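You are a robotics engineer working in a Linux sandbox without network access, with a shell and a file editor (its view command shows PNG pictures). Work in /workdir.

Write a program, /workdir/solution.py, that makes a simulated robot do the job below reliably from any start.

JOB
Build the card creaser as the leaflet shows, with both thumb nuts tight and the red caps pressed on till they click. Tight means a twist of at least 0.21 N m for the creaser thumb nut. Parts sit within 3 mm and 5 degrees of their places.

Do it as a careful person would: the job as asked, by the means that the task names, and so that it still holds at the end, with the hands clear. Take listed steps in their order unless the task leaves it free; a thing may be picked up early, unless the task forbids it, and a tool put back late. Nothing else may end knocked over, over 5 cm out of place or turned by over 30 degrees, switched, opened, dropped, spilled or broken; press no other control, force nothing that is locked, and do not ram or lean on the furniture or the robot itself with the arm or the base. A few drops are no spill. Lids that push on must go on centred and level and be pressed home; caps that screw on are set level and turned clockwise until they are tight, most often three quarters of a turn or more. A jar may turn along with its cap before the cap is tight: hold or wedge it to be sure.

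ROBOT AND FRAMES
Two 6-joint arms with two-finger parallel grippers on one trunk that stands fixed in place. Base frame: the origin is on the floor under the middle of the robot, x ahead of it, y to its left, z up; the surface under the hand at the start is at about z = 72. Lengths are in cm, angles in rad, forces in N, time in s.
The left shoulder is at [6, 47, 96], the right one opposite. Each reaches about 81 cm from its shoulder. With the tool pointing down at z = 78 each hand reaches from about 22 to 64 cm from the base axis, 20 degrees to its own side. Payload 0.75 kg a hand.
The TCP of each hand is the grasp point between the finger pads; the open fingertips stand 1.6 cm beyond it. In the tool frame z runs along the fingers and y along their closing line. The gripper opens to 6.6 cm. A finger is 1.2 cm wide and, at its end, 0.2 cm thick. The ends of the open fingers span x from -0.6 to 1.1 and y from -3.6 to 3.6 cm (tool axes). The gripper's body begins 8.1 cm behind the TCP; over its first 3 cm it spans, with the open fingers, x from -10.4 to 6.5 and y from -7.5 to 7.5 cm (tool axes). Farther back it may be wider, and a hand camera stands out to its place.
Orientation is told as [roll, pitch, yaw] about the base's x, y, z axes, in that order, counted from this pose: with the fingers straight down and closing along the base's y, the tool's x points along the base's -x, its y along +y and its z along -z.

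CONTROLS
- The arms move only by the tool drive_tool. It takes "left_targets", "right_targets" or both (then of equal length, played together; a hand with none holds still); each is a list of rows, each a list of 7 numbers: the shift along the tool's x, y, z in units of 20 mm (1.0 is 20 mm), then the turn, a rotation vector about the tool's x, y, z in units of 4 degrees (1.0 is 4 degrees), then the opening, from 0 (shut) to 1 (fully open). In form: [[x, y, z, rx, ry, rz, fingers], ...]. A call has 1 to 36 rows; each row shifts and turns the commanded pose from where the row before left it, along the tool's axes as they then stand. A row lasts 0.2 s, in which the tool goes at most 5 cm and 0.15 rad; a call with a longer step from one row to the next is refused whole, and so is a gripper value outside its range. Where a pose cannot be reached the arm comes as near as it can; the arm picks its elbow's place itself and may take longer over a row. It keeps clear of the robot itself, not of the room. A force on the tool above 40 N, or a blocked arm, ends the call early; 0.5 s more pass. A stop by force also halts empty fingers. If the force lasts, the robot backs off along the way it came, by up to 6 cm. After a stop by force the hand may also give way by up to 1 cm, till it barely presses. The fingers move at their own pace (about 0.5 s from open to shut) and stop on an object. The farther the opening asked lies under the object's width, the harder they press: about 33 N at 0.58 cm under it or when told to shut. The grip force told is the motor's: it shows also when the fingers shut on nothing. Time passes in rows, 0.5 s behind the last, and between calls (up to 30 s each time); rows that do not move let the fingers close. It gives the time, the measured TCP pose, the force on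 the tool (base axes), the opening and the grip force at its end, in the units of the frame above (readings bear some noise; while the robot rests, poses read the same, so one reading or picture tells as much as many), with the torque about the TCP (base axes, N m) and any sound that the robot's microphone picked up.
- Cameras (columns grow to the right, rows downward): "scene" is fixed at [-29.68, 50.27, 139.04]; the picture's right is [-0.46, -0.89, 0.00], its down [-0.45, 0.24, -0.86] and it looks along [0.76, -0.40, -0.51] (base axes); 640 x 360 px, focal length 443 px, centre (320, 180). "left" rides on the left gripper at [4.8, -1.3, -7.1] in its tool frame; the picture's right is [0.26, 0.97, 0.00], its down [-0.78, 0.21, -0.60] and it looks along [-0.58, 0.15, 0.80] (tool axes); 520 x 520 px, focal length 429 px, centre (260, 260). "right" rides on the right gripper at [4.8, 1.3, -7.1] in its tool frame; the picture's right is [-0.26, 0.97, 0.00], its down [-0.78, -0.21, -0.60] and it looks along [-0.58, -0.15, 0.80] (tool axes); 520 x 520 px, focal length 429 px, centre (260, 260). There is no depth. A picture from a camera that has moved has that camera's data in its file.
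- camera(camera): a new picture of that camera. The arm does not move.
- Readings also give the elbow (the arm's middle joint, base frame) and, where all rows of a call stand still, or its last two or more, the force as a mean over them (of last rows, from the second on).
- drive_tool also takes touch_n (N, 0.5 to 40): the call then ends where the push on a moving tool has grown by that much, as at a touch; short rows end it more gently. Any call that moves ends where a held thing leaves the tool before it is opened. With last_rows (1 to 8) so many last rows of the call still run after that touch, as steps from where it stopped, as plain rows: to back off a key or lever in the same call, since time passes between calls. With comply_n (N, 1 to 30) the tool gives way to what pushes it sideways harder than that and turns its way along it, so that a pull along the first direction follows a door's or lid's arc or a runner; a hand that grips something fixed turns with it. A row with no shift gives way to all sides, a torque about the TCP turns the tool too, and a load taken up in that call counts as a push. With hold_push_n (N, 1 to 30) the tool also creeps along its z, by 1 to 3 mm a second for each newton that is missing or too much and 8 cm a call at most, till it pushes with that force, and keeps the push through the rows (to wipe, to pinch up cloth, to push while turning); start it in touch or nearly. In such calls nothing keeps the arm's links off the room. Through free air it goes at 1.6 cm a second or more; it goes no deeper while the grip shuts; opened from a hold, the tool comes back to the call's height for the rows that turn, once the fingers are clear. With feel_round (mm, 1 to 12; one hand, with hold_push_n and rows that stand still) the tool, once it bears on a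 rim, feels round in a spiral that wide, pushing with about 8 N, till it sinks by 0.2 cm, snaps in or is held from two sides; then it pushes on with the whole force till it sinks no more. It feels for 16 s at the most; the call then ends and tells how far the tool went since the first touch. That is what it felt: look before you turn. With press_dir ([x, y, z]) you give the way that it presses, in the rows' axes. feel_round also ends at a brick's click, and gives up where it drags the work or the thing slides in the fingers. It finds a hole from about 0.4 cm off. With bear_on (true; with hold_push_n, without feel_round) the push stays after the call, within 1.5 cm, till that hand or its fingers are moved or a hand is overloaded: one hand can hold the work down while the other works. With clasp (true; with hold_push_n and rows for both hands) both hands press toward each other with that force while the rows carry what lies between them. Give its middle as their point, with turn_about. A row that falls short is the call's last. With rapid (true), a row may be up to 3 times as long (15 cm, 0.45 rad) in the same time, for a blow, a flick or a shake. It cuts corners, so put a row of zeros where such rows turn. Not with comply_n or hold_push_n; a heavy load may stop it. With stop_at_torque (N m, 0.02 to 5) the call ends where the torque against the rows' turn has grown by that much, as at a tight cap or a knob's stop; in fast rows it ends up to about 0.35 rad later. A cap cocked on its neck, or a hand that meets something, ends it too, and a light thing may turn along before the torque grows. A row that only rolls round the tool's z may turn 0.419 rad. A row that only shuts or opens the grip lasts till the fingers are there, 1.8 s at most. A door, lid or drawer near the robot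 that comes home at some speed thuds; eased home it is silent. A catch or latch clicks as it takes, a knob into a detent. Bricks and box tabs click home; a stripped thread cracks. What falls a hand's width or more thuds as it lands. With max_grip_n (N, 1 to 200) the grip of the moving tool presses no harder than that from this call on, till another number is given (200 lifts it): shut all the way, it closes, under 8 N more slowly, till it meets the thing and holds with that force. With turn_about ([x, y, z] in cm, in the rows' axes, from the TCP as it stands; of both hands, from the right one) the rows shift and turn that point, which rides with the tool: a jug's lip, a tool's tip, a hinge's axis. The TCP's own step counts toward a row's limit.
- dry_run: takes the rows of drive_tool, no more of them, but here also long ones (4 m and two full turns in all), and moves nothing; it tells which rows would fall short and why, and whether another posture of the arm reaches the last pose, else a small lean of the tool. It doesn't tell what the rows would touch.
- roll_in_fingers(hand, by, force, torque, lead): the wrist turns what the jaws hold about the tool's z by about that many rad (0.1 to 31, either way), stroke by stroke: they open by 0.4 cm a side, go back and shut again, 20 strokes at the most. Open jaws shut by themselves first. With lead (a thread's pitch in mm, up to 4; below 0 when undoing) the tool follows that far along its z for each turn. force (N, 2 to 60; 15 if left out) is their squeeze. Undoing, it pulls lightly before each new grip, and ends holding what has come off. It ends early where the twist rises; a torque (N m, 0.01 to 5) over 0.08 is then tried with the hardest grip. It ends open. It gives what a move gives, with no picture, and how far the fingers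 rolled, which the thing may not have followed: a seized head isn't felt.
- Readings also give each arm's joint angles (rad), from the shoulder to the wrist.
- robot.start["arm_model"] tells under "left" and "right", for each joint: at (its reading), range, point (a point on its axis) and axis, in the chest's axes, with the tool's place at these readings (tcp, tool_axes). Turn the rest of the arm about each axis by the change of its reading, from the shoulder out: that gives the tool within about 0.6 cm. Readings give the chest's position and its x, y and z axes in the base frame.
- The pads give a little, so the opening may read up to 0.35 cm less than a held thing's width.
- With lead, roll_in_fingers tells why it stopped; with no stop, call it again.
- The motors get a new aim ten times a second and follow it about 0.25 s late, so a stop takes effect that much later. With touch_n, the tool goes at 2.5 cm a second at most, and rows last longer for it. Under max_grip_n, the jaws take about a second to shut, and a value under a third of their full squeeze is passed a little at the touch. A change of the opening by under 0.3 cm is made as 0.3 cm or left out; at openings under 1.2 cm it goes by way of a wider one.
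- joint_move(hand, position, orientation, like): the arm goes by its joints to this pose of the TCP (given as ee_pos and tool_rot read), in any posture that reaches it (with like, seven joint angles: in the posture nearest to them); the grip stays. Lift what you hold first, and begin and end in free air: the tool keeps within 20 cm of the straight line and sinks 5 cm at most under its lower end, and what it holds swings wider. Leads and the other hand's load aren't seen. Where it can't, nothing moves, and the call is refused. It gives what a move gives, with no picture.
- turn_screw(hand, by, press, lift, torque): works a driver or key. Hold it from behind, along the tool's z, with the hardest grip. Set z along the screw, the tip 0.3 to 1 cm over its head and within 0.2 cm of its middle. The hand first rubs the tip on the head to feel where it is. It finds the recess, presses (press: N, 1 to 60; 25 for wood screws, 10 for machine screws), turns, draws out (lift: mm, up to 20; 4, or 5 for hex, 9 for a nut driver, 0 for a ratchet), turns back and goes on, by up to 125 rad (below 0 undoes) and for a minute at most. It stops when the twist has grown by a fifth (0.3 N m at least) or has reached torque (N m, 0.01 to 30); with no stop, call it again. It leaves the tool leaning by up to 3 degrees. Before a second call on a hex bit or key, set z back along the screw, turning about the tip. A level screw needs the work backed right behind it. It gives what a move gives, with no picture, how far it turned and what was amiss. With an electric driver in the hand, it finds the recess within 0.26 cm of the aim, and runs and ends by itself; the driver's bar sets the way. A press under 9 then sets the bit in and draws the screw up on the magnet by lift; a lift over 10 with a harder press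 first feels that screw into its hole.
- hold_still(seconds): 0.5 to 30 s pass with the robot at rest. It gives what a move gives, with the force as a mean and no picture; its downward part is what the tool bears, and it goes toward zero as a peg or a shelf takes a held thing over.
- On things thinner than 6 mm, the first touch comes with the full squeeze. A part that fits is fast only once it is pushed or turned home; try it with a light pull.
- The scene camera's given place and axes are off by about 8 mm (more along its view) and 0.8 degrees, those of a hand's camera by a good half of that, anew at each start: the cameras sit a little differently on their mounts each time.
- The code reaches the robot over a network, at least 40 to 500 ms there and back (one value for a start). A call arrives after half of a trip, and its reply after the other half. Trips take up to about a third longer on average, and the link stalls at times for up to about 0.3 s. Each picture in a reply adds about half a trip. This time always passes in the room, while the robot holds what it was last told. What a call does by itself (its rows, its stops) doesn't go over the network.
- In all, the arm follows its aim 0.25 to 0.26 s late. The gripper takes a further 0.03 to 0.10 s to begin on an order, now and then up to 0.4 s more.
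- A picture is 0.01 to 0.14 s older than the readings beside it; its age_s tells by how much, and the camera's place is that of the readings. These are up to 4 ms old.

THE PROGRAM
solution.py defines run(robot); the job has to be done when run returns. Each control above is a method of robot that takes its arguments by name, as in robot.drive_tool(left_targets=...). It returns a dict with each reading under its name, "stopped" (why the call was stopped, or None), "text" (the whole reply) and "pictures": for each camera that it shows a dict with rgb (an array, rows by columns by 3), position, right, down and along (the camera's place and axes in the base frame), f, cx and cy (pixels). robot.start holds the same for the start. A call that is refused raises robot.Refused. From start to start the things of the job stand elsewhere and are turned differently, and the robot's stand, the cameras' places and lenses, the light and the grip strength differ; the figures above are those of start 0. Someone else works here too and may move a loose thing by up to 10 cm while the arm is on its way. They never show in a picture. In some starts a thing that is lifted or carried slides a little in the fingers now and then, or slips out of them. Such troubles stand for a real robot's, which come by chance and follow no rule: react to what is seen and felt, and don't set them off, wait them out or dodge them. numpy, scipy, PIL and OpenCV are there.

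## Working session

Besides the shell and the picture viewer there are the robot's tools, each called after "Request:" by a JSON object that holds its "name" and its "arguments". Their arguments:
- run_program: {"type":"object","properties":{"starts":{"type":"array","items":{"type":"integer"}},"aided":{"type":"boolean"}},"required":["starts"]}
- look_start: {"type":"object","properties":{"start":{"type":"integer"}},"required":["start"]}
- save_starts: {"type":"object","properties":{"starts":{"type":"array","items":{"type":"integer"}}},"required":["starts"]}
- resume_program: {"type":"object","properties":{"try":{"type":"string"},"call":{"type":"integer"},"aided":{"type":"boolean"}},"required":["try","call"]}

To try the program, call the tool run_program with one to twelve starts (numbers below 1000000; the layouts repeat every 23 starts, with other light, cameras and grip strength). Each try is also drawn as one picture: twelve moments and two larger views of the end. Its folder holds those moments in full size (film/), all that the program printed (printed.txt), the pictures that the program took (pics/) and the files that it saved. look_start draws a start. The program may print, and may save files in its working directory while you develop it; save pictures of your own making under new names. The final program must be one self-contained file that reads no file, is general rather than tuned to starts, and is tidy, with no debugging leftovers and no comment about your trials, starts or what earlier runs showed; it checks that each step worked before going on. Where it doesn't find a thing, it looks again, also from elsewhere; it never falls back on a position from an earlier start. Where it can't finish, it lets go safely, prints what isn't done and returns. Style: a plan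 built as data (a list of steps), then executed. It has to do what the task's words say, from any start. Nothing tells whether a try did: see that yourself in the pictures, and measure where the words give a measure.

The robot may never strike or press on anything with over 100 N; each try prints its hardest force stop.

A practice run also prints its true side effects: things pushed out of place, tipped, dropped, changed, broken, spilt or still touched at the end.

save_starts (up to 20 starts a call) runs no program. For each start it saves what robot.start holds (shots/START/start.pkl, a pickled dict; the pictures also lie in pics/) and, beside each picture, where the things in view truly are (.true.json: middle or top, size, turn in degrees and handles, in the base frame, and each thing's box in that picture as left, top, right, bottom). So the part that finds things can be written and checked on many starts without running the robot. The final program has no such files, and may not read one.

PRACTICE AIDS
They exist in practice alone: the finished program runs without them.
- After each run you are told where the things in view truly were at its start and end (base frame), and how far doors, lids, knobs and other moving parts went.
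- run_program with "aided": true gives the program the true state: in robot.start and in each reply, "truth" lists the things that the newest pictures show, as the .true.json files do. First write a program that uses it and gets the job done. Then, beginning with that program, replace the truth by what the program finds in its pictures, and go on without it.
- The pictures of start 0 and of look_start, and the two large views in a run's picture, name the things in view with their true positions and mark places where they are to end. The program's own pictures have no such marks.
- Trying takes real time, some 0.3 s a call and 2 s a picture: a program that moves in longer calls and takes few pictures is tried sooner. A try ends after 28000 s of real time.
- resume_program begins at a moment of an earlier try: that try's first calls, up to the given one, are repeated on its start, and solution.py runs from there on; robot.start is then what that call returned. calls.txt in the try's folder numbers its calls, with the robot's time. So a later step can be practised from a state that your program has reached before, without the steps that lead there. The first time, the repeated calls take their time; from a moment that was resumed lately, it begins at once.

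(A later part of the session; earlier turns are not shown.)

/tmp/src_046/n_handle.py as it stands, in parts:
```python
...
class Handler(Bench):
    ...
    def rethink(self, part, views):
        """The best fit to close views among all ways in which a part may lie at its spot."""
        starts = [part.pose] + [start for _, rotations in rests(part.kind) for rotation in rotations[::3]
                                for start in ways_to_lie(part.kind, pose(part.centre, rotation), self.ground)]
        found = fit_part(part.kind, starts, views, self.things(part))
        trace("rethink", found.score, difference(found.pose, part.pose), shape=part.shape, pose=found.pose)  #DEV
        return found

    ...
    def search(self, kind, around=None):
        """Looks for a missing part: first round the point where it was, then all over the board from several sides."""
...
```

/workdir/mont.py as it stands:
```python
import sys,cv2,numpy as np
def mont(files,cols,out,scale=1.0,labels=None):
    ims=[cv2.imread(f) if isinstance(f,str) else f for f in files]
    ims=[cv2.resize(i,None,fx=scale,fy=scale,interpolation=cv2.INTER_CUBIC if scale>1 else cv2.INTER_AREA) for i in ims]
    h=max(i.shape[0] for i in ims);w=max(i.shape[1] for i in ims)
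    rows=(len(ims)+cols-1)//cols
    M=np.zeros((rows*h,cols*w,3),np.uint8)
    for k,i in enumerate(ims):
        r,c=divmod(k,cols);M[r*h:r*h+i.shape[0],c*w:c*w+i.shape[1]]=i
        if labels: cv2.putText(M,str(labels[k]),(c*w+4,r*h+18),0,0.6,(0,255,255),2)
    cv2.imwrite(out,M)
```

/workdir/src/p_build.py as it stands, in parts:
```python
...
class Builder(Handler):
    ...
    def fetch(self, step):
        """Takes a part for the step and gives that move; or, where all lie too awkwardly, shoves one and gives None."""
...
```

View /workdir/v/f130.png

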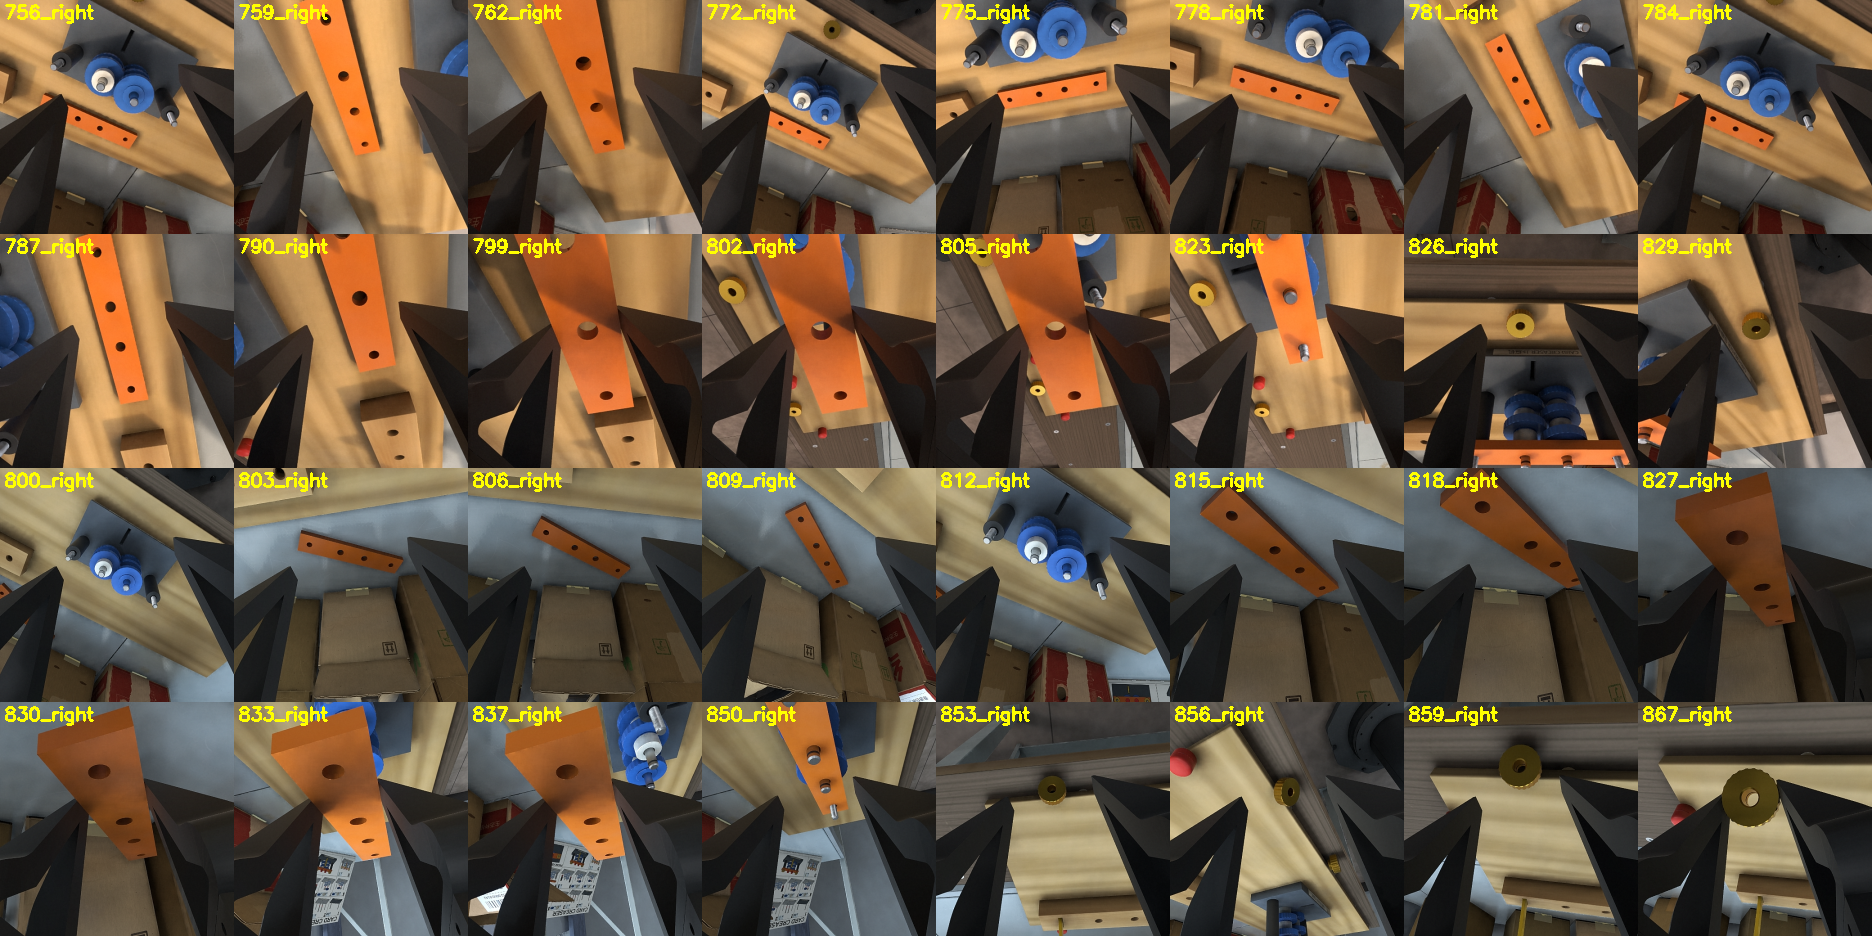

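```bash
cd /workdir; for d in runs/046_start*; do echo -n "$d  "; stat -c %y $d/pics/000_scene.png $d/printed.txt $d/film.png $d/solution.py | cut -c12-19 | tr '\n' ' '; ls -t $d/pics | head -1; done; for d in runs/043_start*; do echo -n "$d  "; stat -c %y $d/pics/000_scene.png $d/printed.txt $d/film.png $d/solution.py| cut -c12-19 | tr '\n' ' '; echo; done; ls runs | tail -30 | tr '\n' ' '; cat dev/x12.py dev/x14.py | head -60
```

```text
runs/046_start123  00:00:00 10:17:13 00:00:00 08:40:13 000_left.json
runs/046_start127  00:00:00 10:02:16 00:00:00 08:41:04 000_left.json
runs/046_start128  00:00:00 09:58:50 00:00:00 08:40:16 000_left.json
runs/046_start129  00:00:00 10:07:09 00:00:00 08:40:16 000_left.json
runs/046_start130  00:00:00 10:01:39 00:00:00 08:40:21 000_left.json
runs/046_start132  00:00:00 09:56:43 00:00:00 08:41:02 000_left.json
runs/046_start133  00:00:00 10:05:16 00:00:00 08:41:11 000_left.json
runs/046_start134  00:00:00 10:16:51 00:00:00 08:41:58 000_left.json
runs/046_start135  00:00:00 10:14:05 00:00:00 08:41:09 000_left.json
runs/046_start136  00:00:00 09:58:22 00:00:00 08:42:02 000_left.json
runs/046_start137  00:00:00 10:07:14 00:00:00 08:41:57 000_left.json
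runs/046_start138  00:00:00 10:23:26 00:00:00 08:42:01 000_left.json
runs/043_start100  00:00:00 07:41:00 00:00:00 05:35:53 
runs/043_start101  00:00:00 07:25:49 00:00:00 05:35:57 
runs/043_start102  00:00:00 07:31:13 00:00:00 05:35:47 
runs/043_start103  00:00:00 07:39:28 00:00:00 05:35:00 
runs/043_start108  00:00:00 07:41:26 00:00:00 05:35:47 
runs/043_start93  00:00:00 07:29:47 00:00:00 05:33:40 
runs/043_start94  00:00:00 08:01:33 00:00:00 05:33:37 
runs/043_start95  00:00:00 07:43:51 00:00:00 05:34:53 
runs/043_start96  00:00:00 07:43:53 00:00:00 05:34:59 
runs/043_start97  00:00:00 07:56:01 00:00:00 05:33:36 
runs/043_start98  00:00:00 07:46:36 00:00:00 05:33:36 
runs/043_start99  00:00:00 07:20:51 00:00:00 05:34:57 
043_start97 043_start98 043_start99 044_start31 044_start54 044_start58 044_start59 044_start61 044_start65 044_start66 044_start68 044_start69 044_start8 045_start12 045_start35 045_start58 045_start81 045_start93 046_start123 046_start127 046_start128 046_start129 046_start130 046_start132 046_start133 046_start134 046_start135 046_start136 046_start137 046_start138 def truth_of(name, near):
    tr = [l[2] for l in ROBOT.log if l[2].get('truth')][-1]['truth']
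    tr = tr.get('things', []) if isinstance(tr, dict) else tr
    return [(t['centre'], t['yaw'], t['tilt']) for t in tr if name in t['name'] and norm(np.array(t['centre']) - near) < 4]
_sp = Builder.sight_placed
def _sight(self, arm):
    _sp(self, arm); trace('truth', truth_of(self.placed.kind.name, self.placed.centre))
Builder.sight_placed = _sight
def run(robot):
    robot = Logged(robot)
    try:
        b = restore(); arm = b.arms['right']; b.placed = arm.held; b.busy_arm = arm
        steps = leaflet(); b.fitted = steps[:15]; b.remodel()
        b.let_go(arm, 6, 4.0)
        b.confirm(steps[16]); b.tighten(steps[16]); b.confirm(replace(steps[16], proud=0)); trace('truth', truth_of('nut', b.placed.centre))
        b.parts.remove(b.placed); b.fitted.append(steps[16]); b.remodel()
        for k in (17, 18, 15, 19):
            checkpoint(b, k); b.carry_out(steps[k])
        checkpoint(b, 'end')
    except Exception:
        _tb.print_exc(limit=-3)
    finally:
        robot.save()
def run(robot):
    robot = Logged(robot)
    try:
        steps, b = leaflet(), Builder(robot)
        b.take_stock(b.survey()); checkpoint(b, 'stock')
        b.make_way(steps); checkpoint(b, 'way')
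        ghost = Thing(b.shape_with(steps[:-1]), b.creaser.pose); b.fixed.append(ghost)
        try: b.carry_out(steps[-1]); print('guide done', robot.clock)
        except Setback as e: print('guide failed', e)
        b.fixed.remove(ghost); checkpoint(b, 'guide')
        if robot.clock < 600:
            try:
                b.tried = []
                move = b.choose([p for p in b.parts if p.kind is AXLE], steps[0].seat(b.creaser.pose))
                b.take(move); b.get_rid_of(move.arm); move.part.score = 0; trace('== laid down', move.part.centre, move.part.axis)
                other = [p for p in b.parts if p.kind is AXLE and p is not move.part][0]
                b.parts.remove(other); b.fixed.append(Thing(AXLE.shape, other.pose))
                globals()['ATTEMPTS'] = 4
                b.carry_out(steps[0]); print('axle done', robot.clock)
            except Setback as e: print('axle failed', e)
        b.withdraw()
    except Setback as e:
        print('setback', e)
    except Exception:
        _tb.print_exc(limit=-3); trace(_tb.format_exc())
    finally:
        robot.save()
```

```bash
cd /workdir; sed -n 728,790p solution.py; sed -n 886,1070p solution.py; grep -n "POST_TOP\b.*=\|PLATE_Z.*=" solution.py | head -3; grep -n "DEV" src/p_build.py | cut -c1-200
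```

```text
class Fit:
    """A pose fitted to pictures, and the number of edge points that it rests on.

    support is the share of these points at which an edge was found; hole is that share among the points
    round holes, and level among those that tell how high the shape is.
    """
    pose: np.ndarray
    count: int = 0
    support: float = 0.0
    hole: float = 0.0
    level: float = 0.0


def visible_edges(shape, place, view, others, spacing):
    eye = apply(inverse(place), view.eye)
    points, tangents, holes = shape.edges(eye, spacing * norm(eye) / view.focal)
    points, tangents = apply(place, points), tangents @ place[:3, :3].T
    seen = view.sees(points, others)
    return points[seen], tangents[seen], holes[seen]


def fit_edges(shape, start, views, reaches, leeway, others=(), spacing=4, slack=0.01, axes=np.eye(3)):
    """Moves a shape from a starting pose till its edges lie on those of the pictures.

    leeway tells how far it may be expected to shift along and turn about the axes, and slack by how many
    pixels each picture may be off as a whole; others are things that may hide the shape.
    """
    place, slips = start, np.zeros((len(views), 2))
    turned = block_diag(axes, axes, np.eye(slips.size))
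    stiffness = turned / np.square(np.r_[leeway, np.repeat(np.broadcast_to(slack, len(views)), 2)]) @ turned.T
    for reach in reaches:
        rows = []
        for view, slip, own in zip(views, slips, np.eye(len(views))):
            points, tangents, holes = visible_edges(shape, place, view, others, spacing)
            if len(points):
                _, across, offsets, strength = view.find_edges(points, tangents, reach, slip=slip)
                lever = view.leverage(points, across)
                rows.append(np.c_[lever, np.cross(points - place[:3, 3], lever), np.kron(own, across),
                                  offsets, strength, holes])
        if not rows:
            return Fit(start)
        rows = np.vstack(rows)
        jacobian, (offsets, strength, holes), change = rows[:, :-3], rows[:, -3:].T, np.zeros(len(stiffness))
        gone = np.r_[difference(place, start), slips.ravel()]
        for _ in range(3):
            misses = offsets - jacobian @ change
            weights = strength / (1 + (misses / reach) ** 2) ** 2 / max(reach, 1) ** 2
            change += np.linalg.solve(jacobian.T @ (jacobian * weights[:, None]) + stiffness,
                                      jacobian.T @ (weights * misses) - stiffness @ (gone + change))
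        place, slips = nudged(place, change), slips + change[6:].reshape(-1, 2)
    found = np.minimum(strength / 0.4, 1) * np.exp(-0.5 * ((offsets - jacobian @ change) / 0.8) ** 2)
    lifts = jacobian[:, 2] ** 2
    return Fit(place, len(found), found.mean(), (found @ holes + 1.8) / (holes.sum() + 3), found @ lifts / (lifts.sum() + 300))


# ---------------------------------------------------------------- finding the base and calibrating on it

MAP_STEP = 0.5
BASE_MIDDLE = np.array([-1.62, 0, 0])


def base_guesses(view, yaws):
    """Poses at which a plate of the base's size is bluer than what lies on each side of it, the likeliest first."""


@dataclass(eq=False)
class Part:
    kind: Kind
    pose: np.ndarray
    score: float = 1.0

    @property
    def shape(self):
        return self.kind.shape

    @property
    def centre(self):
        return self.pose[:3, 3]

    @property
    def axis(self):
        return self.pose[:3, 2]


def rests(kind):
    """The ways in which a part may lie about: the heights at which its outline shows, and its rotations."""
    half, yaws = kind.shape.half, about(2, np.radians(np.arange(0, 180, 6)))
    on_side = [TABLE_Z + 1.5 * half[0]], yaws[::2] @ about(1, np.pi / 2)
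    if kind is GUIDE:
        return [(BOARD_Z + np.array([3.5, 6, 8.2]), yaws)]
    if kind is AXLE:
        return [([BOARD_Z + half[0]], yaws @ about(1, np.pi / 2))]
    if kind is BRIDGE:
        return [([BOARD_Z + 2 * half[2]], yaws), ([BOARD_Z + half[1]], yaws @ about(0, np.pi / 2))]
    return [(BOARD_Z + np.array([1.2, 3.5, 6] if kind is SLEEVE else [1.5 * half[2]]), np.eye(3)[None]), on_side]


def colour_map(kind, views, ground):
    """How like the kind's colour each point looks, with near and steep views counting most."""
    votes, weights = np.zeros(ground.shape[:-1]), 1e-5
    for view in views:
        sight = view.eye - ground
        weight = view.shows(ground) * sight[..., 2] ** 2 / (sight ** 2).sum(-1) ** 2
        votes, weights = votes + weight * view.pick(view.likeness(kind), view.project(ground)), weights + weight
    return (votes / weights).astype(np.float32)


def colour_seeds(kind, views, low, high, count):
    """Poses between two corners at which the views agree on a patch of the part's colour and outline."""
    seeds, step = [], 0.4
    xs, ys = (np.arange(low[k] - 4, high[k] + 4, step) for k in (0, 1))
    grid = np.stack(np.broadcast_arrays(xs[:, None], ys, 0), -1)
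    for levels, rotations in rests(kind):
        likeness, matches = np.mean([colour_map(kind, views, grid + z * Z) for z in levels], 0), []
        for rotation in rotations:
            size = int(norm(kind.shape.half) / step) + 4
            patch = np.zeros((2 * size + 1,) * 2, np.uint8)
            corners = (kind.shape.corners @ rotation.T)[:, 1::-1] / step * 0.9 + size
            cv2.fillConvexPoly(patch, cv2.convexHull(np.round(corners).astype(np.int32)), 1)
            rim = cv2.dilate(patch, np.ones((7, 7))) - cv2.dilate(patch, np.ones((3, 3)))
            matches.append(cv2.filter2D(likeness, -1, patch / patch.sum() - rim / rim.sum(), borderType=cv2.BORDER_CONSTANT))
        match, best = np.max(matches, 0), np.argmax(matches, 0)
        peaks = (match >= cv2.dilate(match, np.ones((7, 7)))) & (match > 0.08)
        peaks &= ((grid[..., :2] > low) & (grid[..., :2] < high)).all(-1)
        for cell in sorted(zip(*np.nonzero(peaks)), key=lambda cell: -match[cell])[:count]:
            seeds.append(pose(grid[cell] + np.mean(levels) * Z, rotations[best[cell]]))
    return seeds


def best_views(views, point, count):
    """The nearest and steepest views of a point, from sides as different as can be."""
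    views, chosen = [view for view in views if view.shows(point)], []
    while views and len(chosen) < count:
        def worth(view):
            sight = view.eye - point
            apart = min([angle(sight, other.eye - point) for other in chosen] + [0.6])
            return (0.2 + apart) * (0.3 + unit(sight)[2]) / norm(sight) * view.shows(point + circle(0, 1.5, 1)[0]).mean()
        chosen.append(max(views, key=worth))
        views.remove(chosen[-1])
    return chosen


def stand_on(ground, shape, rotation, point):
    """The pose in which a shape, let down over a point, first meets the table or one of the ground's blocks."""
    corners = shape.corners @ rotation.T
    corners = np.vstack([corners, *((corners + np.roll(corners[::-1], k, 0)) / 2 for k in range(2))]) + (*point[:2], 0)
    return pose((*point[:2], (floor_under(ground, corners) - corners[:, 2]).max()), rotation)


def floor_under(ground, points):
    heights = np.full(points.shape[:-1], TABLE_Z)
    for thing in ground:
        own = apply(inverse(thing.pose), points)
        for low, high in thing.shape.blocks:
            over = ((own[..., :2] > low[:2]) & (own[..., :2] < high[:2])).all(-1)
            heights = np.where(over, np.maximum(heights, thing.pose[2, 3] + high[2]), heights)
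    return heights


def ways_to_lie(kind, seed, ground):
    """Starting poses for a fit: as the seed has it, leaning from a step in the ground, and each of these upside down."""
    centre, half = seed[:3, 3], kind.shape.half
    around = circle(np.zeros(3), half.max(), half.max() / 3)[0]
    downhill = -(floor_under(ground, centre + around) - TABLE_Z) @ around
    starts = [stand_on(ground, kind.shape, seed[:3, :3], centre)]
    if norm(downhill) > 0.1 and kind not in (SLEEVE, AXLE):
        upright = seed[:3, :3] if kind is BRIDGE else np.eye(3)
        for lean in {BRIDGE: (0.15, 0.35), WHEEL: (0.45,)}.get(kind, (0.6, 1.0)):
            tilted = turn(np.cross(Z, unit(downhill)) * lean) @ upright
            starts.append(pose((*centre[:2], BOARD_Z + 0.3), tilted))
    return starts if kind.reversible else starts + [start @ pose(rotation=about(0, np.pi)) for start in starts]


def groove_match(kind, place, views):
    """How well the views agree, from 0 to 1, that an axle has a dark band where its groove is."""
    votes = []
    for view in views:
        x, y, _ = apply(inverse(place), view.eye)
        side = 0.5 * about(2, np.arctan2(y, x) + np.linspace(-0.7, 0.7, 9)) @ X
        bands = np.array([apply(place, side + (kind.height / 2 - below) * Z) for below in (0.95, 0.6, 0.27, 0)])
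        if view.shows(bands).all():
            shank, groove, *head = view.pick(view.image, view.project(bands)).mean((1, 2)) + 3
            votes.append(np.tanh(5 * (np.log(min(shank, max(head)) / groove) - 0.12)))
    return 0.5 + 0.5 * np.mean(votes or 0)


def colour_match(kind, place, views, others):
    """How much of what the views show at the part's top has its colour. Steel mirrors, so an axle is told by its groove."""
    if kind is AXLE:
        return groove_match(kind, place, views) ** 2
    points, likeness = apply(place, 0.8 * kind.shape.corners), []
    points = points[points[:, 2] > points[:, 2].max() - 0.3 * np.ptp(points[:, 2])]
    for view in views:
        likeness += list(view.pick(view.likeness(kind), view.project(points[view.sees(points, others)])))
    return float(np.mean(likeness)) if likeness else 0.0


def mouth_match(place, views):
    """How well the views agree, from 0 to 1, that a cap is dark in the middle of its open end and of that end only."""
    votes, weights = 0, 0.1
    for view in views:
        sight = unit(view.eye - place[:3, 3]) @ place[:3, 2]
        middle, rim = (apply(place, circle(np.copysign(0.88, sight) * Z, radius, 0.15)[0]) for radius in (0.22, 0.75))
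        if abs(sight) > 0.3 and view.shows(middle).all():
            middle, rim = (np.median(view.pick(view.image, view.project(points))[:, 0]) + 1 for points in (middle, rim))
            votes, weights = votes - sight * np.tanh(6 * (np.log(rim / middle) - 0.22)), weights + abs(sight)
    return 0.5 + 0.5 * votes / weights


def fit_part(kind, starts, views, others, slack=2):
    """The part that fits the views best from one of the starting poses; its score is about 1 when all agrees."""
    parts = []
    for start in starts:
        in_rack = kind in (AXLE, GUIDE) and start[2, 2] ** 2 > 0.99
        leeway = (1, 1, 0.03, 0.005, 0.005, 0.3) if in_rack else (1, 1, 0.3, 0.3, 0.3, 0.3)
        fit = fit_edges(kind.shape, start, views, (12, 9, 6, 4, 3, 2, 1.5, 1), leeway, others, slack=slack)
        edges = fit.support + 0.25 * (fit.hole - 0.6) + (0.3 * (mouth_match(fit.pose, views) - 0.9) if kind is CAP else 0)
        colour = min(1, colour_match(kind, fit.pose, views, others) / 0.4)
        parts.append(Part(kind, fit.pose, edges * (colour if kind is AXLE else colour ** 0.5)))
    return max(parts, key=lambda part: part.score)


def find_parts(kind, views, low, high, ground, others, count):
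    """Likely parts of a kind between two corners, apart from the things already known; the surest first.

    The search ends once count of them are certain; failing that, it gives some more to choose from.
    """
    def apart(place, things):
        return all(thing.shape.distance(apply(inverse(thing.pose), place[:3, 3])) > 0.2 for thing in things)

    solid, parts, doubtful = [thing for thing in others if thing.shape is not BOARD], [], []
    candidates = [ways_to_lie(kind, seed, ground) for seed in colour_seeds(kind, views, low, high, count + 12)]
    steps = np.diag([0.7, 0.7, 0, 0, 0, 0.25])[[0, 1, 5]]
    for changes in ([np.zeros(6)], [*steps, *-steps]):
        for starts in candidates:
            if len(parts) < count and apart(starts[0], parts):
                part = fit_part(kind, [nudged(start, change) for start in starts for change in changes],
                                best_views(views, starts[0][:3, 3], 3), others + parts)
                lowest, highest = (stand_on(under, kind.shape, part.pose[:3, :3], part.centre)[2, 3] for under in ([], ground))
                astray = max(lowest - part.centre[2], part.centre[2] - highest, 0.6) - 0.6
                part.score *= np.exp(-0.5 * (astray / 0.3) ** 2) * apart(part.pose, solid + parts)
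                (parts if part.score > CERTAIN else doubtful).append(part)
    for part in sorted(doubtful, key=lambda part: -part.score):
        if len(parts) < count + 3 and part.score > LIKELY and apart(part.pose, parts):
            parts.append(part)
    return sorted(parts, key=lambda part: -part.score)


18:TABLE_Z, BOARD_Z, PLATE_Z = 72.0, 73.2, 75.0
236:AXLE_Y, POST_Y, POST_TOP = 2.2, 7.5, 9.85
70:        trace("creaser", fit.support, fit.count, difference(fit.pose, self.creaser.pose), shape=shape, pose=fit.pose)  #DEV
82:                trace("locate", fit.support, fit.count, difference(fit.pose, self.creaser.pose), shape=self.creaser.shape, pose=fit.pose)  #DEV
98:                    seen = fit  #DEV
99:        if best > 0.62: trace("tip", side, seen.support, seen.count, best, self.leans[side][:2], shape=PEG.shape, pose=seen.pose)  #DEV
179:            above = difference(arm.tool, aim)  #DEV
182:            trace("push", k, above[[0, 1, 2, 5]], difference(arm.tool, shifted(home, seat.entry * Z)), arm.force)  #DEV
187:                trace("swayed", difference(arm.tool, shifted(home, seat.entry * Z)), arm.force)  #DEV
200:            trace("lowered", difference(arm.tool, goal), arm.force, stalls)  #DEV
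209:            trace("seated", difference(arm.tool, goal), arm.force)  #DEV
223:        trace("==", step.name, move.cost, move.arm and move.arm.hand, move.pick and np.degrees(angle(move.pick.tool[:3, 2], -Z)), len(move.seats or ()))  #DEV
271:            trace("check", fit.support, fit.count, fit.level, colour, miss, shape=part.shape, pose=fit.pose)  #DEV
290:        trace("placed", fit.support, fit.count, apply(inverse(self.creaser.pose), fit.pose[:3, 3]), shape=part.shape, pose=fit.pose)  #DEV
309:            trace("twist", stride, arm.twist, arm.gap, strayed, arm.force)  #DEV
325:        trace("stroke", arm.hand, cost, len(tools), np.degrees(angle(tools[0, :3, 2], -Z)))  #DEV
367:            trace("press", pushed, difference(arm.tool, tool), arm.force)  #DEV
385:                    trace("setback", setback)  #DEV
396:        trace("== ease", part.kind.name, cost, now, move.cost)  #DEV
437:                trace("setback", setback)  #DEV
460:        checkpoint(builder, "stock")  #DEV
463:            checkpoint(builder, len(builder.fitted))  #DEV
467:        import traceback; traceback.print_exc()  #DEV
```

```bash
cd /workdir; python3 - <<'E'
import glob,os,collections,time
g=collections.defaultdict(list)
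for d in glob.glob('runs/0*'):
    try:
        t0=os.path.getmtime(d+'/solution.py');t1=os.path.getmtime(d+'/printed.txt');L=open(d+'/calls.txt').read().splitlines()
        g[d.split('/')[1][:3]].append((round((t1-t0)/60),len(L)))
    except Exception as e: pass
for k in sorted(g):
    if k>='018': print(k,len(g[k]),sorted(g[k])[::max(1,len(g[k])//4)],max(g[k]))
E
```

```text
018 3 [(0, 101), (0, 101), (2, 88)] (2, 88)
019 1 [(0, 186)] (0, 186)
020 1 [(0, 214)] (0, 214)
021 1 [(0, 133)] (0, 133)
022 1 [(0, 169)] (0, 169)
023 1 [(0, 210)] (0, 210)
024 1 [(0, 241)] (0, 241)
025 1 [(0, 281)] (0, 281)
026 3 [(0, 241), (3, 111), (7, 234)] (7, 234)
027 1 [(0, 100)] (0, 100)
028 4 [(0, 558), (0, 594), (7, 219), (19, 544)] (19, 544)
029 1 [(0, 92)] (0, 92)
030 1 [(1, 95)] (1, 95)
031 1 [(1, 94)] (1, 94)
032 1 [(0, 796)] (0, 796)
033 1 [(38, 831)] (38, 831)
034 1 [(0, 922)] (0, 922)
035 1 [(0, 1041)] (0, 1041)
036 1 [(18, 927)] (18, 927)
037 12 [(9, 208), (45, 826), (82, 1332), (107, 1268)] (162, 1733)
038 1 [(3, 113)] (3, 113)
039 1 [(1, 103)] (1, 103)
040 1 [(1, 117)] (1, 117)
041 12 [(5, 144), (113, 1175), (126, 1288), (133, 1493)] (188, 2127)
042 12 [(30, 578), (32, 609), (35, 701), (36, 690)] (44, 799)
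043 12 [(106, 1130), (116, 1192), (126, 1314), (133, 1319)] (148, 2042)
044 10 [(6, 140), (6, 145), (7, 170), (9, 190), (10, 187)] (11, 229)
045 5 [(3, 105), (3, 110), (3, 110), (3, 110), (3, 110)] (3, 110)
046 12 [(76, 1199), (81, 1257), (85, 1287), (95, 1497)] (101, 1474)
```

```bash
cd /workdir; for f in runs/04[13]_start*/trace.txt runs/037_start*/trace.txt; do if grep -q "== bridge" $f; then echo "$f: $(awk '/== bridge/{p=1} /== left nut/{p=0} p' $f | grep -E "setback|push|swayed|lowered" | awk '{ if ($3=="lowered") printf "L%s ", $NF; else if ($3=="setback") {$1="";$2="";printf "[%s] ", $0} else printf "%s ", substr($3,1,1)}')"; fi; done | cut -c6-230
```

```text
041_start58/trace.txt: p p p p p L0 L0 
041_start60/trace.txt: p L0 L0 L0 
041_start61/trace.txt: p L0 L0 L0 L0 
041_start62/trace.txt: p L0 L0 L0 
041_start63/trace.txt: p L0 L0 L0 
041_start64/trace.txt: p p L0 L0 L0 
041_start66/trace.txt: p L0 L0 L0 
041_start67/trace.txt: p p p p L0 L0 L0 
041_start68/trace.txt: [  setback the bridge isn't in the fingers] [  setback no bridge was found that the arms can bring to its place] [  setback no bridge was found that the arms can bring to its place] [  setback no bridge
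041_start69/trace.txt: p p p p p L0 L0 L0 
043_start100/trace.txt: p L0 L0 L0 L0 
043_start101/trace.txt: p L0 L0 L0 
043_start102/trace.txt: p L0 L0 L0 L0 
043_start103/trace.txt: p L0 L0 
043_start108/trace.txt: p L0 L0 L0 L0 
043_start93/trace.txt: p L0 L0 L0 
043_start94/trace.txt: p p p p p s L0 L0 L0 
043_start95/trace.txt: p p s L0 
043_start96/trace.txt: p p p s L0 L0 L0 
043_start97/trace.txt: p L0 L1 L2 [  setback the bridge stuck on its way down] p p L0 L0 
043_start98/trace.txt: p p L0 L0 L0 L0 
043_start99/trace.txt: p L0 L0 L0 
037_start46/trace.txt: 
037_start48/trace.txt: p L0 L0 L0 
037_start49/trace.txt: [  setback no bridge was found that the arms can bring to its place] [  setback no bridge was found that the arms can bring to its place] [  setback no bridge was found that the arms can bring to its pl
037_start50/trace.txt: p p p p p p p p p p p p p p p L0 L0 L0 L0 
037_start52/trace.txt: p L0 L0 L0 
037_start53/trace.txt: p L0.25 L0 L0.15 L0 
037_start54/trace.txt: [  setback the bridge lies otherwise than it seemed to] [  setback the creaser isn't where it was] p L0 L0.21 L0.11 L0.15 
037_start55/trace.txt: p p L0.37 L0.79 L1.16 [  setback the bridge stuck on its way down] p p p p p p p p p p L0 L0.40 L0 L0 
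037_start57/trace.txt: p L0.06 L0 L0 L0 
```

```bash
cd /workdir; python3 - <<'E'
from mont import mont
mont([f'runs/046_start136/pics/{n}.png' for n in ('844_right','880_right','874_right','897_left')],4,'v/g136.png',0.9,['844','880','874','897'])
E
```

```text
(no output)
```

View /workdir/v/g136.png

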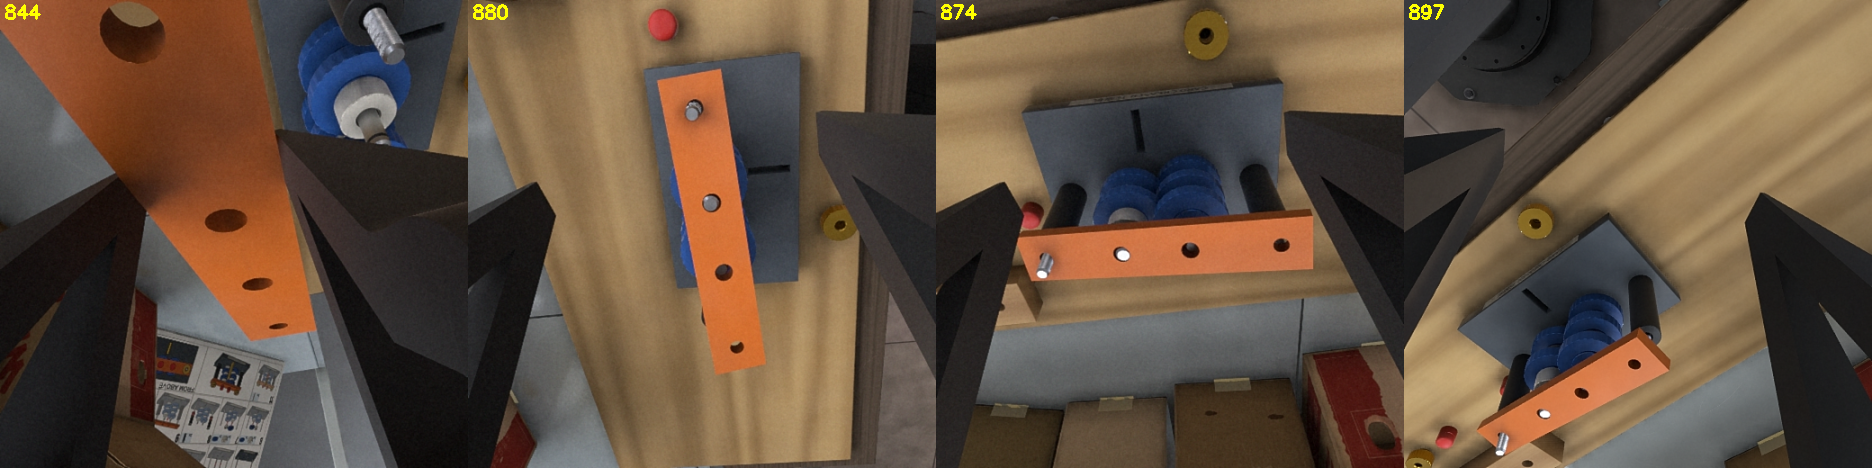

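```bash
cd /workdir; python3 - <<'E'
import glob,cv2,numpy as np
from mont import mont
fs=sorted(glob.glob('runs/046_start127/pics/*_*.png'),key=lambda f:int(f.split('/')[-1].split('_')[0]))
sel=fs[-44:-10]
ims=[cv2.imread(f)[20:300,120:400] for f in sel]
mont(ims,9,'v/f127.png',0.72,[f.split('/')[-1][:-4] for f in sel])
E
ls runs/045_start58 runs/044_start8 runs/043_start97 | grep ck_ | tr '\n' ' '; grep -n "LIKELY.*=\|CERTAIN.*=" solution.py | head -2; cat dev/x15.py
```

```text
ck_0_109.pkl ck_10_501.pkl ck_11_565.pkl ck_12_597.pkl ck_13_641.pkl ck_14_680.pkl ck_15_851.pkl ck_16_1074.pkl ck_17_1363.pkl ck_18_1436.pkl ck_19_1514.pkl ck_1_208.pkl ck_2_246.pkl ck_3_288.pkl ck_4_319.pkl ck_5_349.pkl ck_6_382.pkl ck_7_410.pkl ck_8_437.pkl ck_9_467.pkl ck_stock_89.pkl ck_axles_166.pkl ck_stock_106.pkl ck_way_106.pkl ck_stock_88.pkl 885:CERTAIN, FAIR, LIKELY = 0.8, 0.58, 0.45
def run(robot):
    robot = Logged(robot)
    try:
        steps, b = leaflet(), Builder(robot)
        b.take_stock(); checkpoint(b, 'stock')
        b.make_way(steps); checkpoint(b, 'way')
        for step in steps[:2]:
            b.carry_out(step); print(step.name, 'done', robot.clock)
        checkpoint(b, 'axles')
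        nut = max((p for p in b.parts if p.kind is NUT), key=lambda p: b.pick_cost(NUT, p.pose, b.things(p)))
        cost = b.pick_cost(NUT, nut.pose, b.things(nut))
        print('hardest nut', round(cost, 2))
        if cost > 2.5:
            b.tried = []
            move = b.choose([nut], steps[-4].seat(b.creaser.pose))
            trace('== nut', move.cost)
            if np.isfinite(move.cost):
                b.take(move); b.get_rid_of(move.arm); print('nut moved', nut.centre.round(1))
        b.withdraw()
    except Setback as e:
        print('setback', e)
    except Exception:
        _tb.print_exc(limit=-3); trace(_tb.format_exc())
    finally:
        robot.save()
```

View /workdir/v/f127.png

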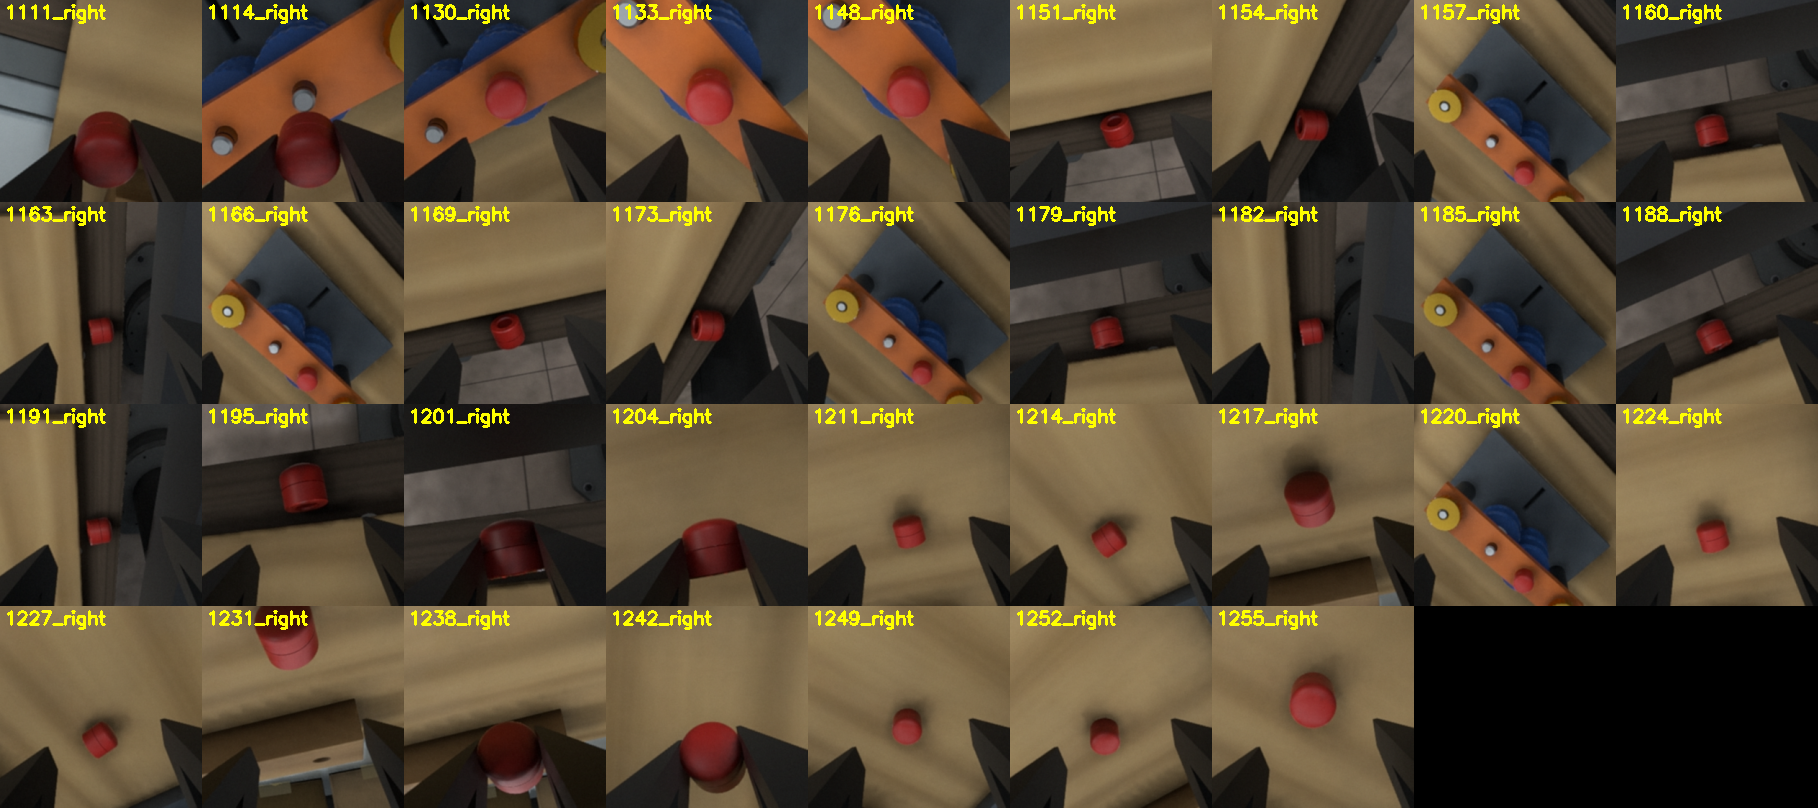

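```bash
cd /workdir; export OMP_NUM_THREADS=1; cat > /tmp/e47.py <<'E'
import sys; sys.path.insert(0,'/workdir')
from ed import *
import re
P,N='/workdir/src/p_build.py','/workdir/src/n_handle.py'
print(re.search(r'    def rethink.*?return found\n',open(N).read(),re.S).group(0))
print(re.search(r'    def fetch.*?return move\n',open(P).read(),re.S).group(0))
E
python3 /tmp/e47.py; cat ed.py; sed -n 631,700p solution.py; ls -d runs/044_start*/ck_axles*; grep -n "== bridge\|== ease" runs/044_start*/trace.txt | cut -c1-120; grep -n "HOVER.*=\|OVER_SEAT.*=" solution.py | head -3
```

```text
    def rethink(self, part, views):
        """The best fit to close views among all ways in which a part may lie at its spot."""
        starts = [part.pose] + [start for _, rotations in rests(part.kind) for rotation in rotations[::3]
                                for start in ways_to_lie(part.kind, pose(part.centre, rotation), self.ground)]
        found = fit_part(part.kind, starts, views, self.things(part))
        trace("rethink", found.score, difference(found.pose, part.pose), shape=part.shape, pose=found.pose)  #DEV
        return found

    def fetch(self, step):
        """Takes a part for the step and gives that move; or, where all lie too awkwardly, shoves one and gives None."""
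        if not any(part.kind is step.kind for part in self.parts):
            self.search(step.kind)
        if step.kind is BRIDGE:
            self.straighten_axles()
        elif step.kind in (WHEEL, RING) and self.tried:
            self.sight_tips()
        parts = [part for part in self.parts if part.kind is step.kind]
        move = self.choose(parts, step.seat(self.creaser.pose))
        trace("==", step.name, move.cost, move.arm and move.arm.hand, move.pick and np.degrees(angle(move.pick.tool[:3, 2], -Z)), len(move.seats or ()))  #DEV
        hardship = move.pick.cost + self.misgiving(move.pick.tool) if np.isfinite(move.cost) else np.inf
        if hardship > 2 * AWKWARD and any(self.shove(part, hardship - 1) for part in parts):
            return None
        if not np.isfinite(move.cost):
            for part in parts:
                part.score = 0
            raise Setback(f"no {step.kind.name} was found that the arms can bring to its place")
        self.take(move)
        return move

def _p(f): return '/workdir/src/'+f+('' if f.endswith('.py') else '.py')
def sub(f,a,b):
    s=open(_p(f)).read();assert s.count(a)==1,(f,s.count(a),a);open(_p(f),'w').write(s.replace(a,b))
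def swap(f,start,end,new):
    s=open(_p(f)).read();i=s.index(start);j=s.index(end,i+1) if end else len(s);open(_p(f),'w').write(s[:i]+new+s[j:])
class View:
    """A hand camera's picture, with the posture it was taken in."""

    def __init__(self, picture, arm):
        self.image = cv2.GaussianBlur(picture["rgb"].astype(np.float32), (0, 0), 0.6)
        self.focal, self.centre = picture["f"], np.array([picture["cx"], picture["cy"]]) - 0.5
        self.arm, self.gap, self.likenesses = arm, arm.gap, {}
        self.read = arm.links.joints(picture_pose(picture) @ inverse(arm.given_mount))
        self.refresh()

    def refresh(self):
        """Places the camera by the arm's present calibration and masks the fingers."""
        self.tool = self.arm.links.tool(self.read + self.arm.offset)
        self.camera, self.fingers = self.tool @ self.arm.mount, {}
        for side in (1, -1):
            covered = np.zeros(self.image.shape[:2], np.uint8)
            corners = self.project(finger_corners(self.gap, side, 3), self.arm.mount)
            cv2.fillConvexPoly(covered, cv2.convexHull(corners.astype(np.int32)), 1)
            self.fingers[side] = cv2.dilate(covered, np.ones((9, 9))) > 0

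    def moved(self, tool):
        """This view's geometry for another pose of the tool, to tell what would show from there."""
        view = copy.copy(self)
        view.tool, view.camera = tool, tool @ self.arm.mount
        return view

    @property
    def eye(self):
        return self.camera[:3, 3]

    def project(self, points, camera=None):
        camera = self.camera if camera is None else camera
        seen = (points - camera[:3, 3]) @ camera[:3, :3]
        return seen[..., :2] / np.maximum(seen[..., 2:], 0.5) * self.focal + self.centre

    def inside(self, pixels, border=3):
        return ((pixels > border) & (pixels < np.array(self.image.shape[1::-1]) - 1 - border)).all(-1)

    def pick(self, array, pixels):
        columns, rows = np.moveaxis(np.clip(pixels + 0.5, 0, np.array(self.image.shape[1::-1]) - 1).astype(int), -1, 0)
        return array[rows, columns]

    def shows(self, points):
        """Which of the points are in the picture; a line of sight that stays between the pads passes the fingers."""
        pixels, aside = self.project(points), (points - self.tool[:3, 3]) @ self.tool[:3, 1]
        shown = self.inside(pixels) & ((points - self.eye) @ self.camera[:3, 2] > 1)
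        for side, covered in self.fingers.items():
            shown &= ~self.pick(covered, pixels) | (np.maximum(side * aside - 0.2, side * self.arm.mount[1, 3]) < self.gap / 2)
        return shown

    def sees(self, points, others):
        """Which of the points show in the picture and aren't hidden by other things."""
        seen = self.shows(points)
        for other in others:
            back = inverse(other.pose)
            own, eye = apply(back, points), apply(back, self.eye)
            if len(own) and other.shape.may_hide(own, eye):
                seen &= ~other.shape.hides(own, eye, skin=-0.03)
        return seen

    def likeness(self, kind):
        """For each pixel, how like the kind's colour it is, from 0 to 1."""
        if kind not in self.likenesses:
            colours = np.log(self.image / self.arm.grey + 0.05)
            tones = colours @ np.array([[1 / 3, 1, 0], [1 / 3, -1, 1], [1 / 3, 0, -1]], np.float32)
            apart = np.min([(((tones - middle) / spread) ** 2).sum(-1) for middle, spread in np.float32(kind.tones)], 0)
            self.likenesses[kind] = np.exp(-0.5 * apart).astype(np.float16)
        return self.likenesses[kind]

    def find_edges(self, points, tangents, reach, camera=None, slip=0):
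runs/044_start31/ck_axles_162.pkl
runs/044_start54/ck_axles_165.pkl
runs/044_start58/ck_axles_161.pkl
runs/044_start59/ck_axles_144.pkl
runs/044_start61/ck_axles_148.pkl
runs/044_start65/ck_axles_142.pkl
runs/044_start66/ck_axles_169.pkl
runs/044_start68/ck_axles_139.pkl
runs/044_start69/ck_axles_228.pkl
runs/044_start8/ck_axles_166.pkl
runs/044_start31/trace.txt:7:101 262s == ease nut inf inf inf
runs/044_start31/trace.txt:9:101 262s == ease bridge 3.77 3.25 7.57
runs/044_start54/trace.txt:9:107 271s == ease nut inf inf inf
runs/044_start54/trace.txt:11:107 271s == ease bridge 3.68 3.52 7.52
runs/044_start58/trace.txt:5:94 213s == ease cap inf inf inf
runs/044_start66/trace.txt:3:89 196s == ease ring inf 3.90 7.17
runs/044_start69/trace.txt:3:89 197s == ease ring inf 2.20 5.28
runs/044_start69/trace.txt:12:108 249s == ease bridge inf inf inf
runs/044_start69/trace.txt:17:127 308s == ease bridge 5.37 5.37 8.70
runs/044_start69/trace.txt:22:146 373s == ease bridge 4.80 5.14 8.52
runs/044_start69/trace.txt:27:168 451s == ease bridge 4.15 4.45 7.35
runs/044_start8/trace.txt:9:106 249s == ease nut inf inf inf
runs/044_start8/trace.txt:11:106 249s == ease bridge 3.79 3.19 7.50
1091:HOVER, OVER_SEAT, SHOVE_RUN_UP, STROKE_STEP = 4.5, 3.0, 1.6, np.radians(2.5)
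```

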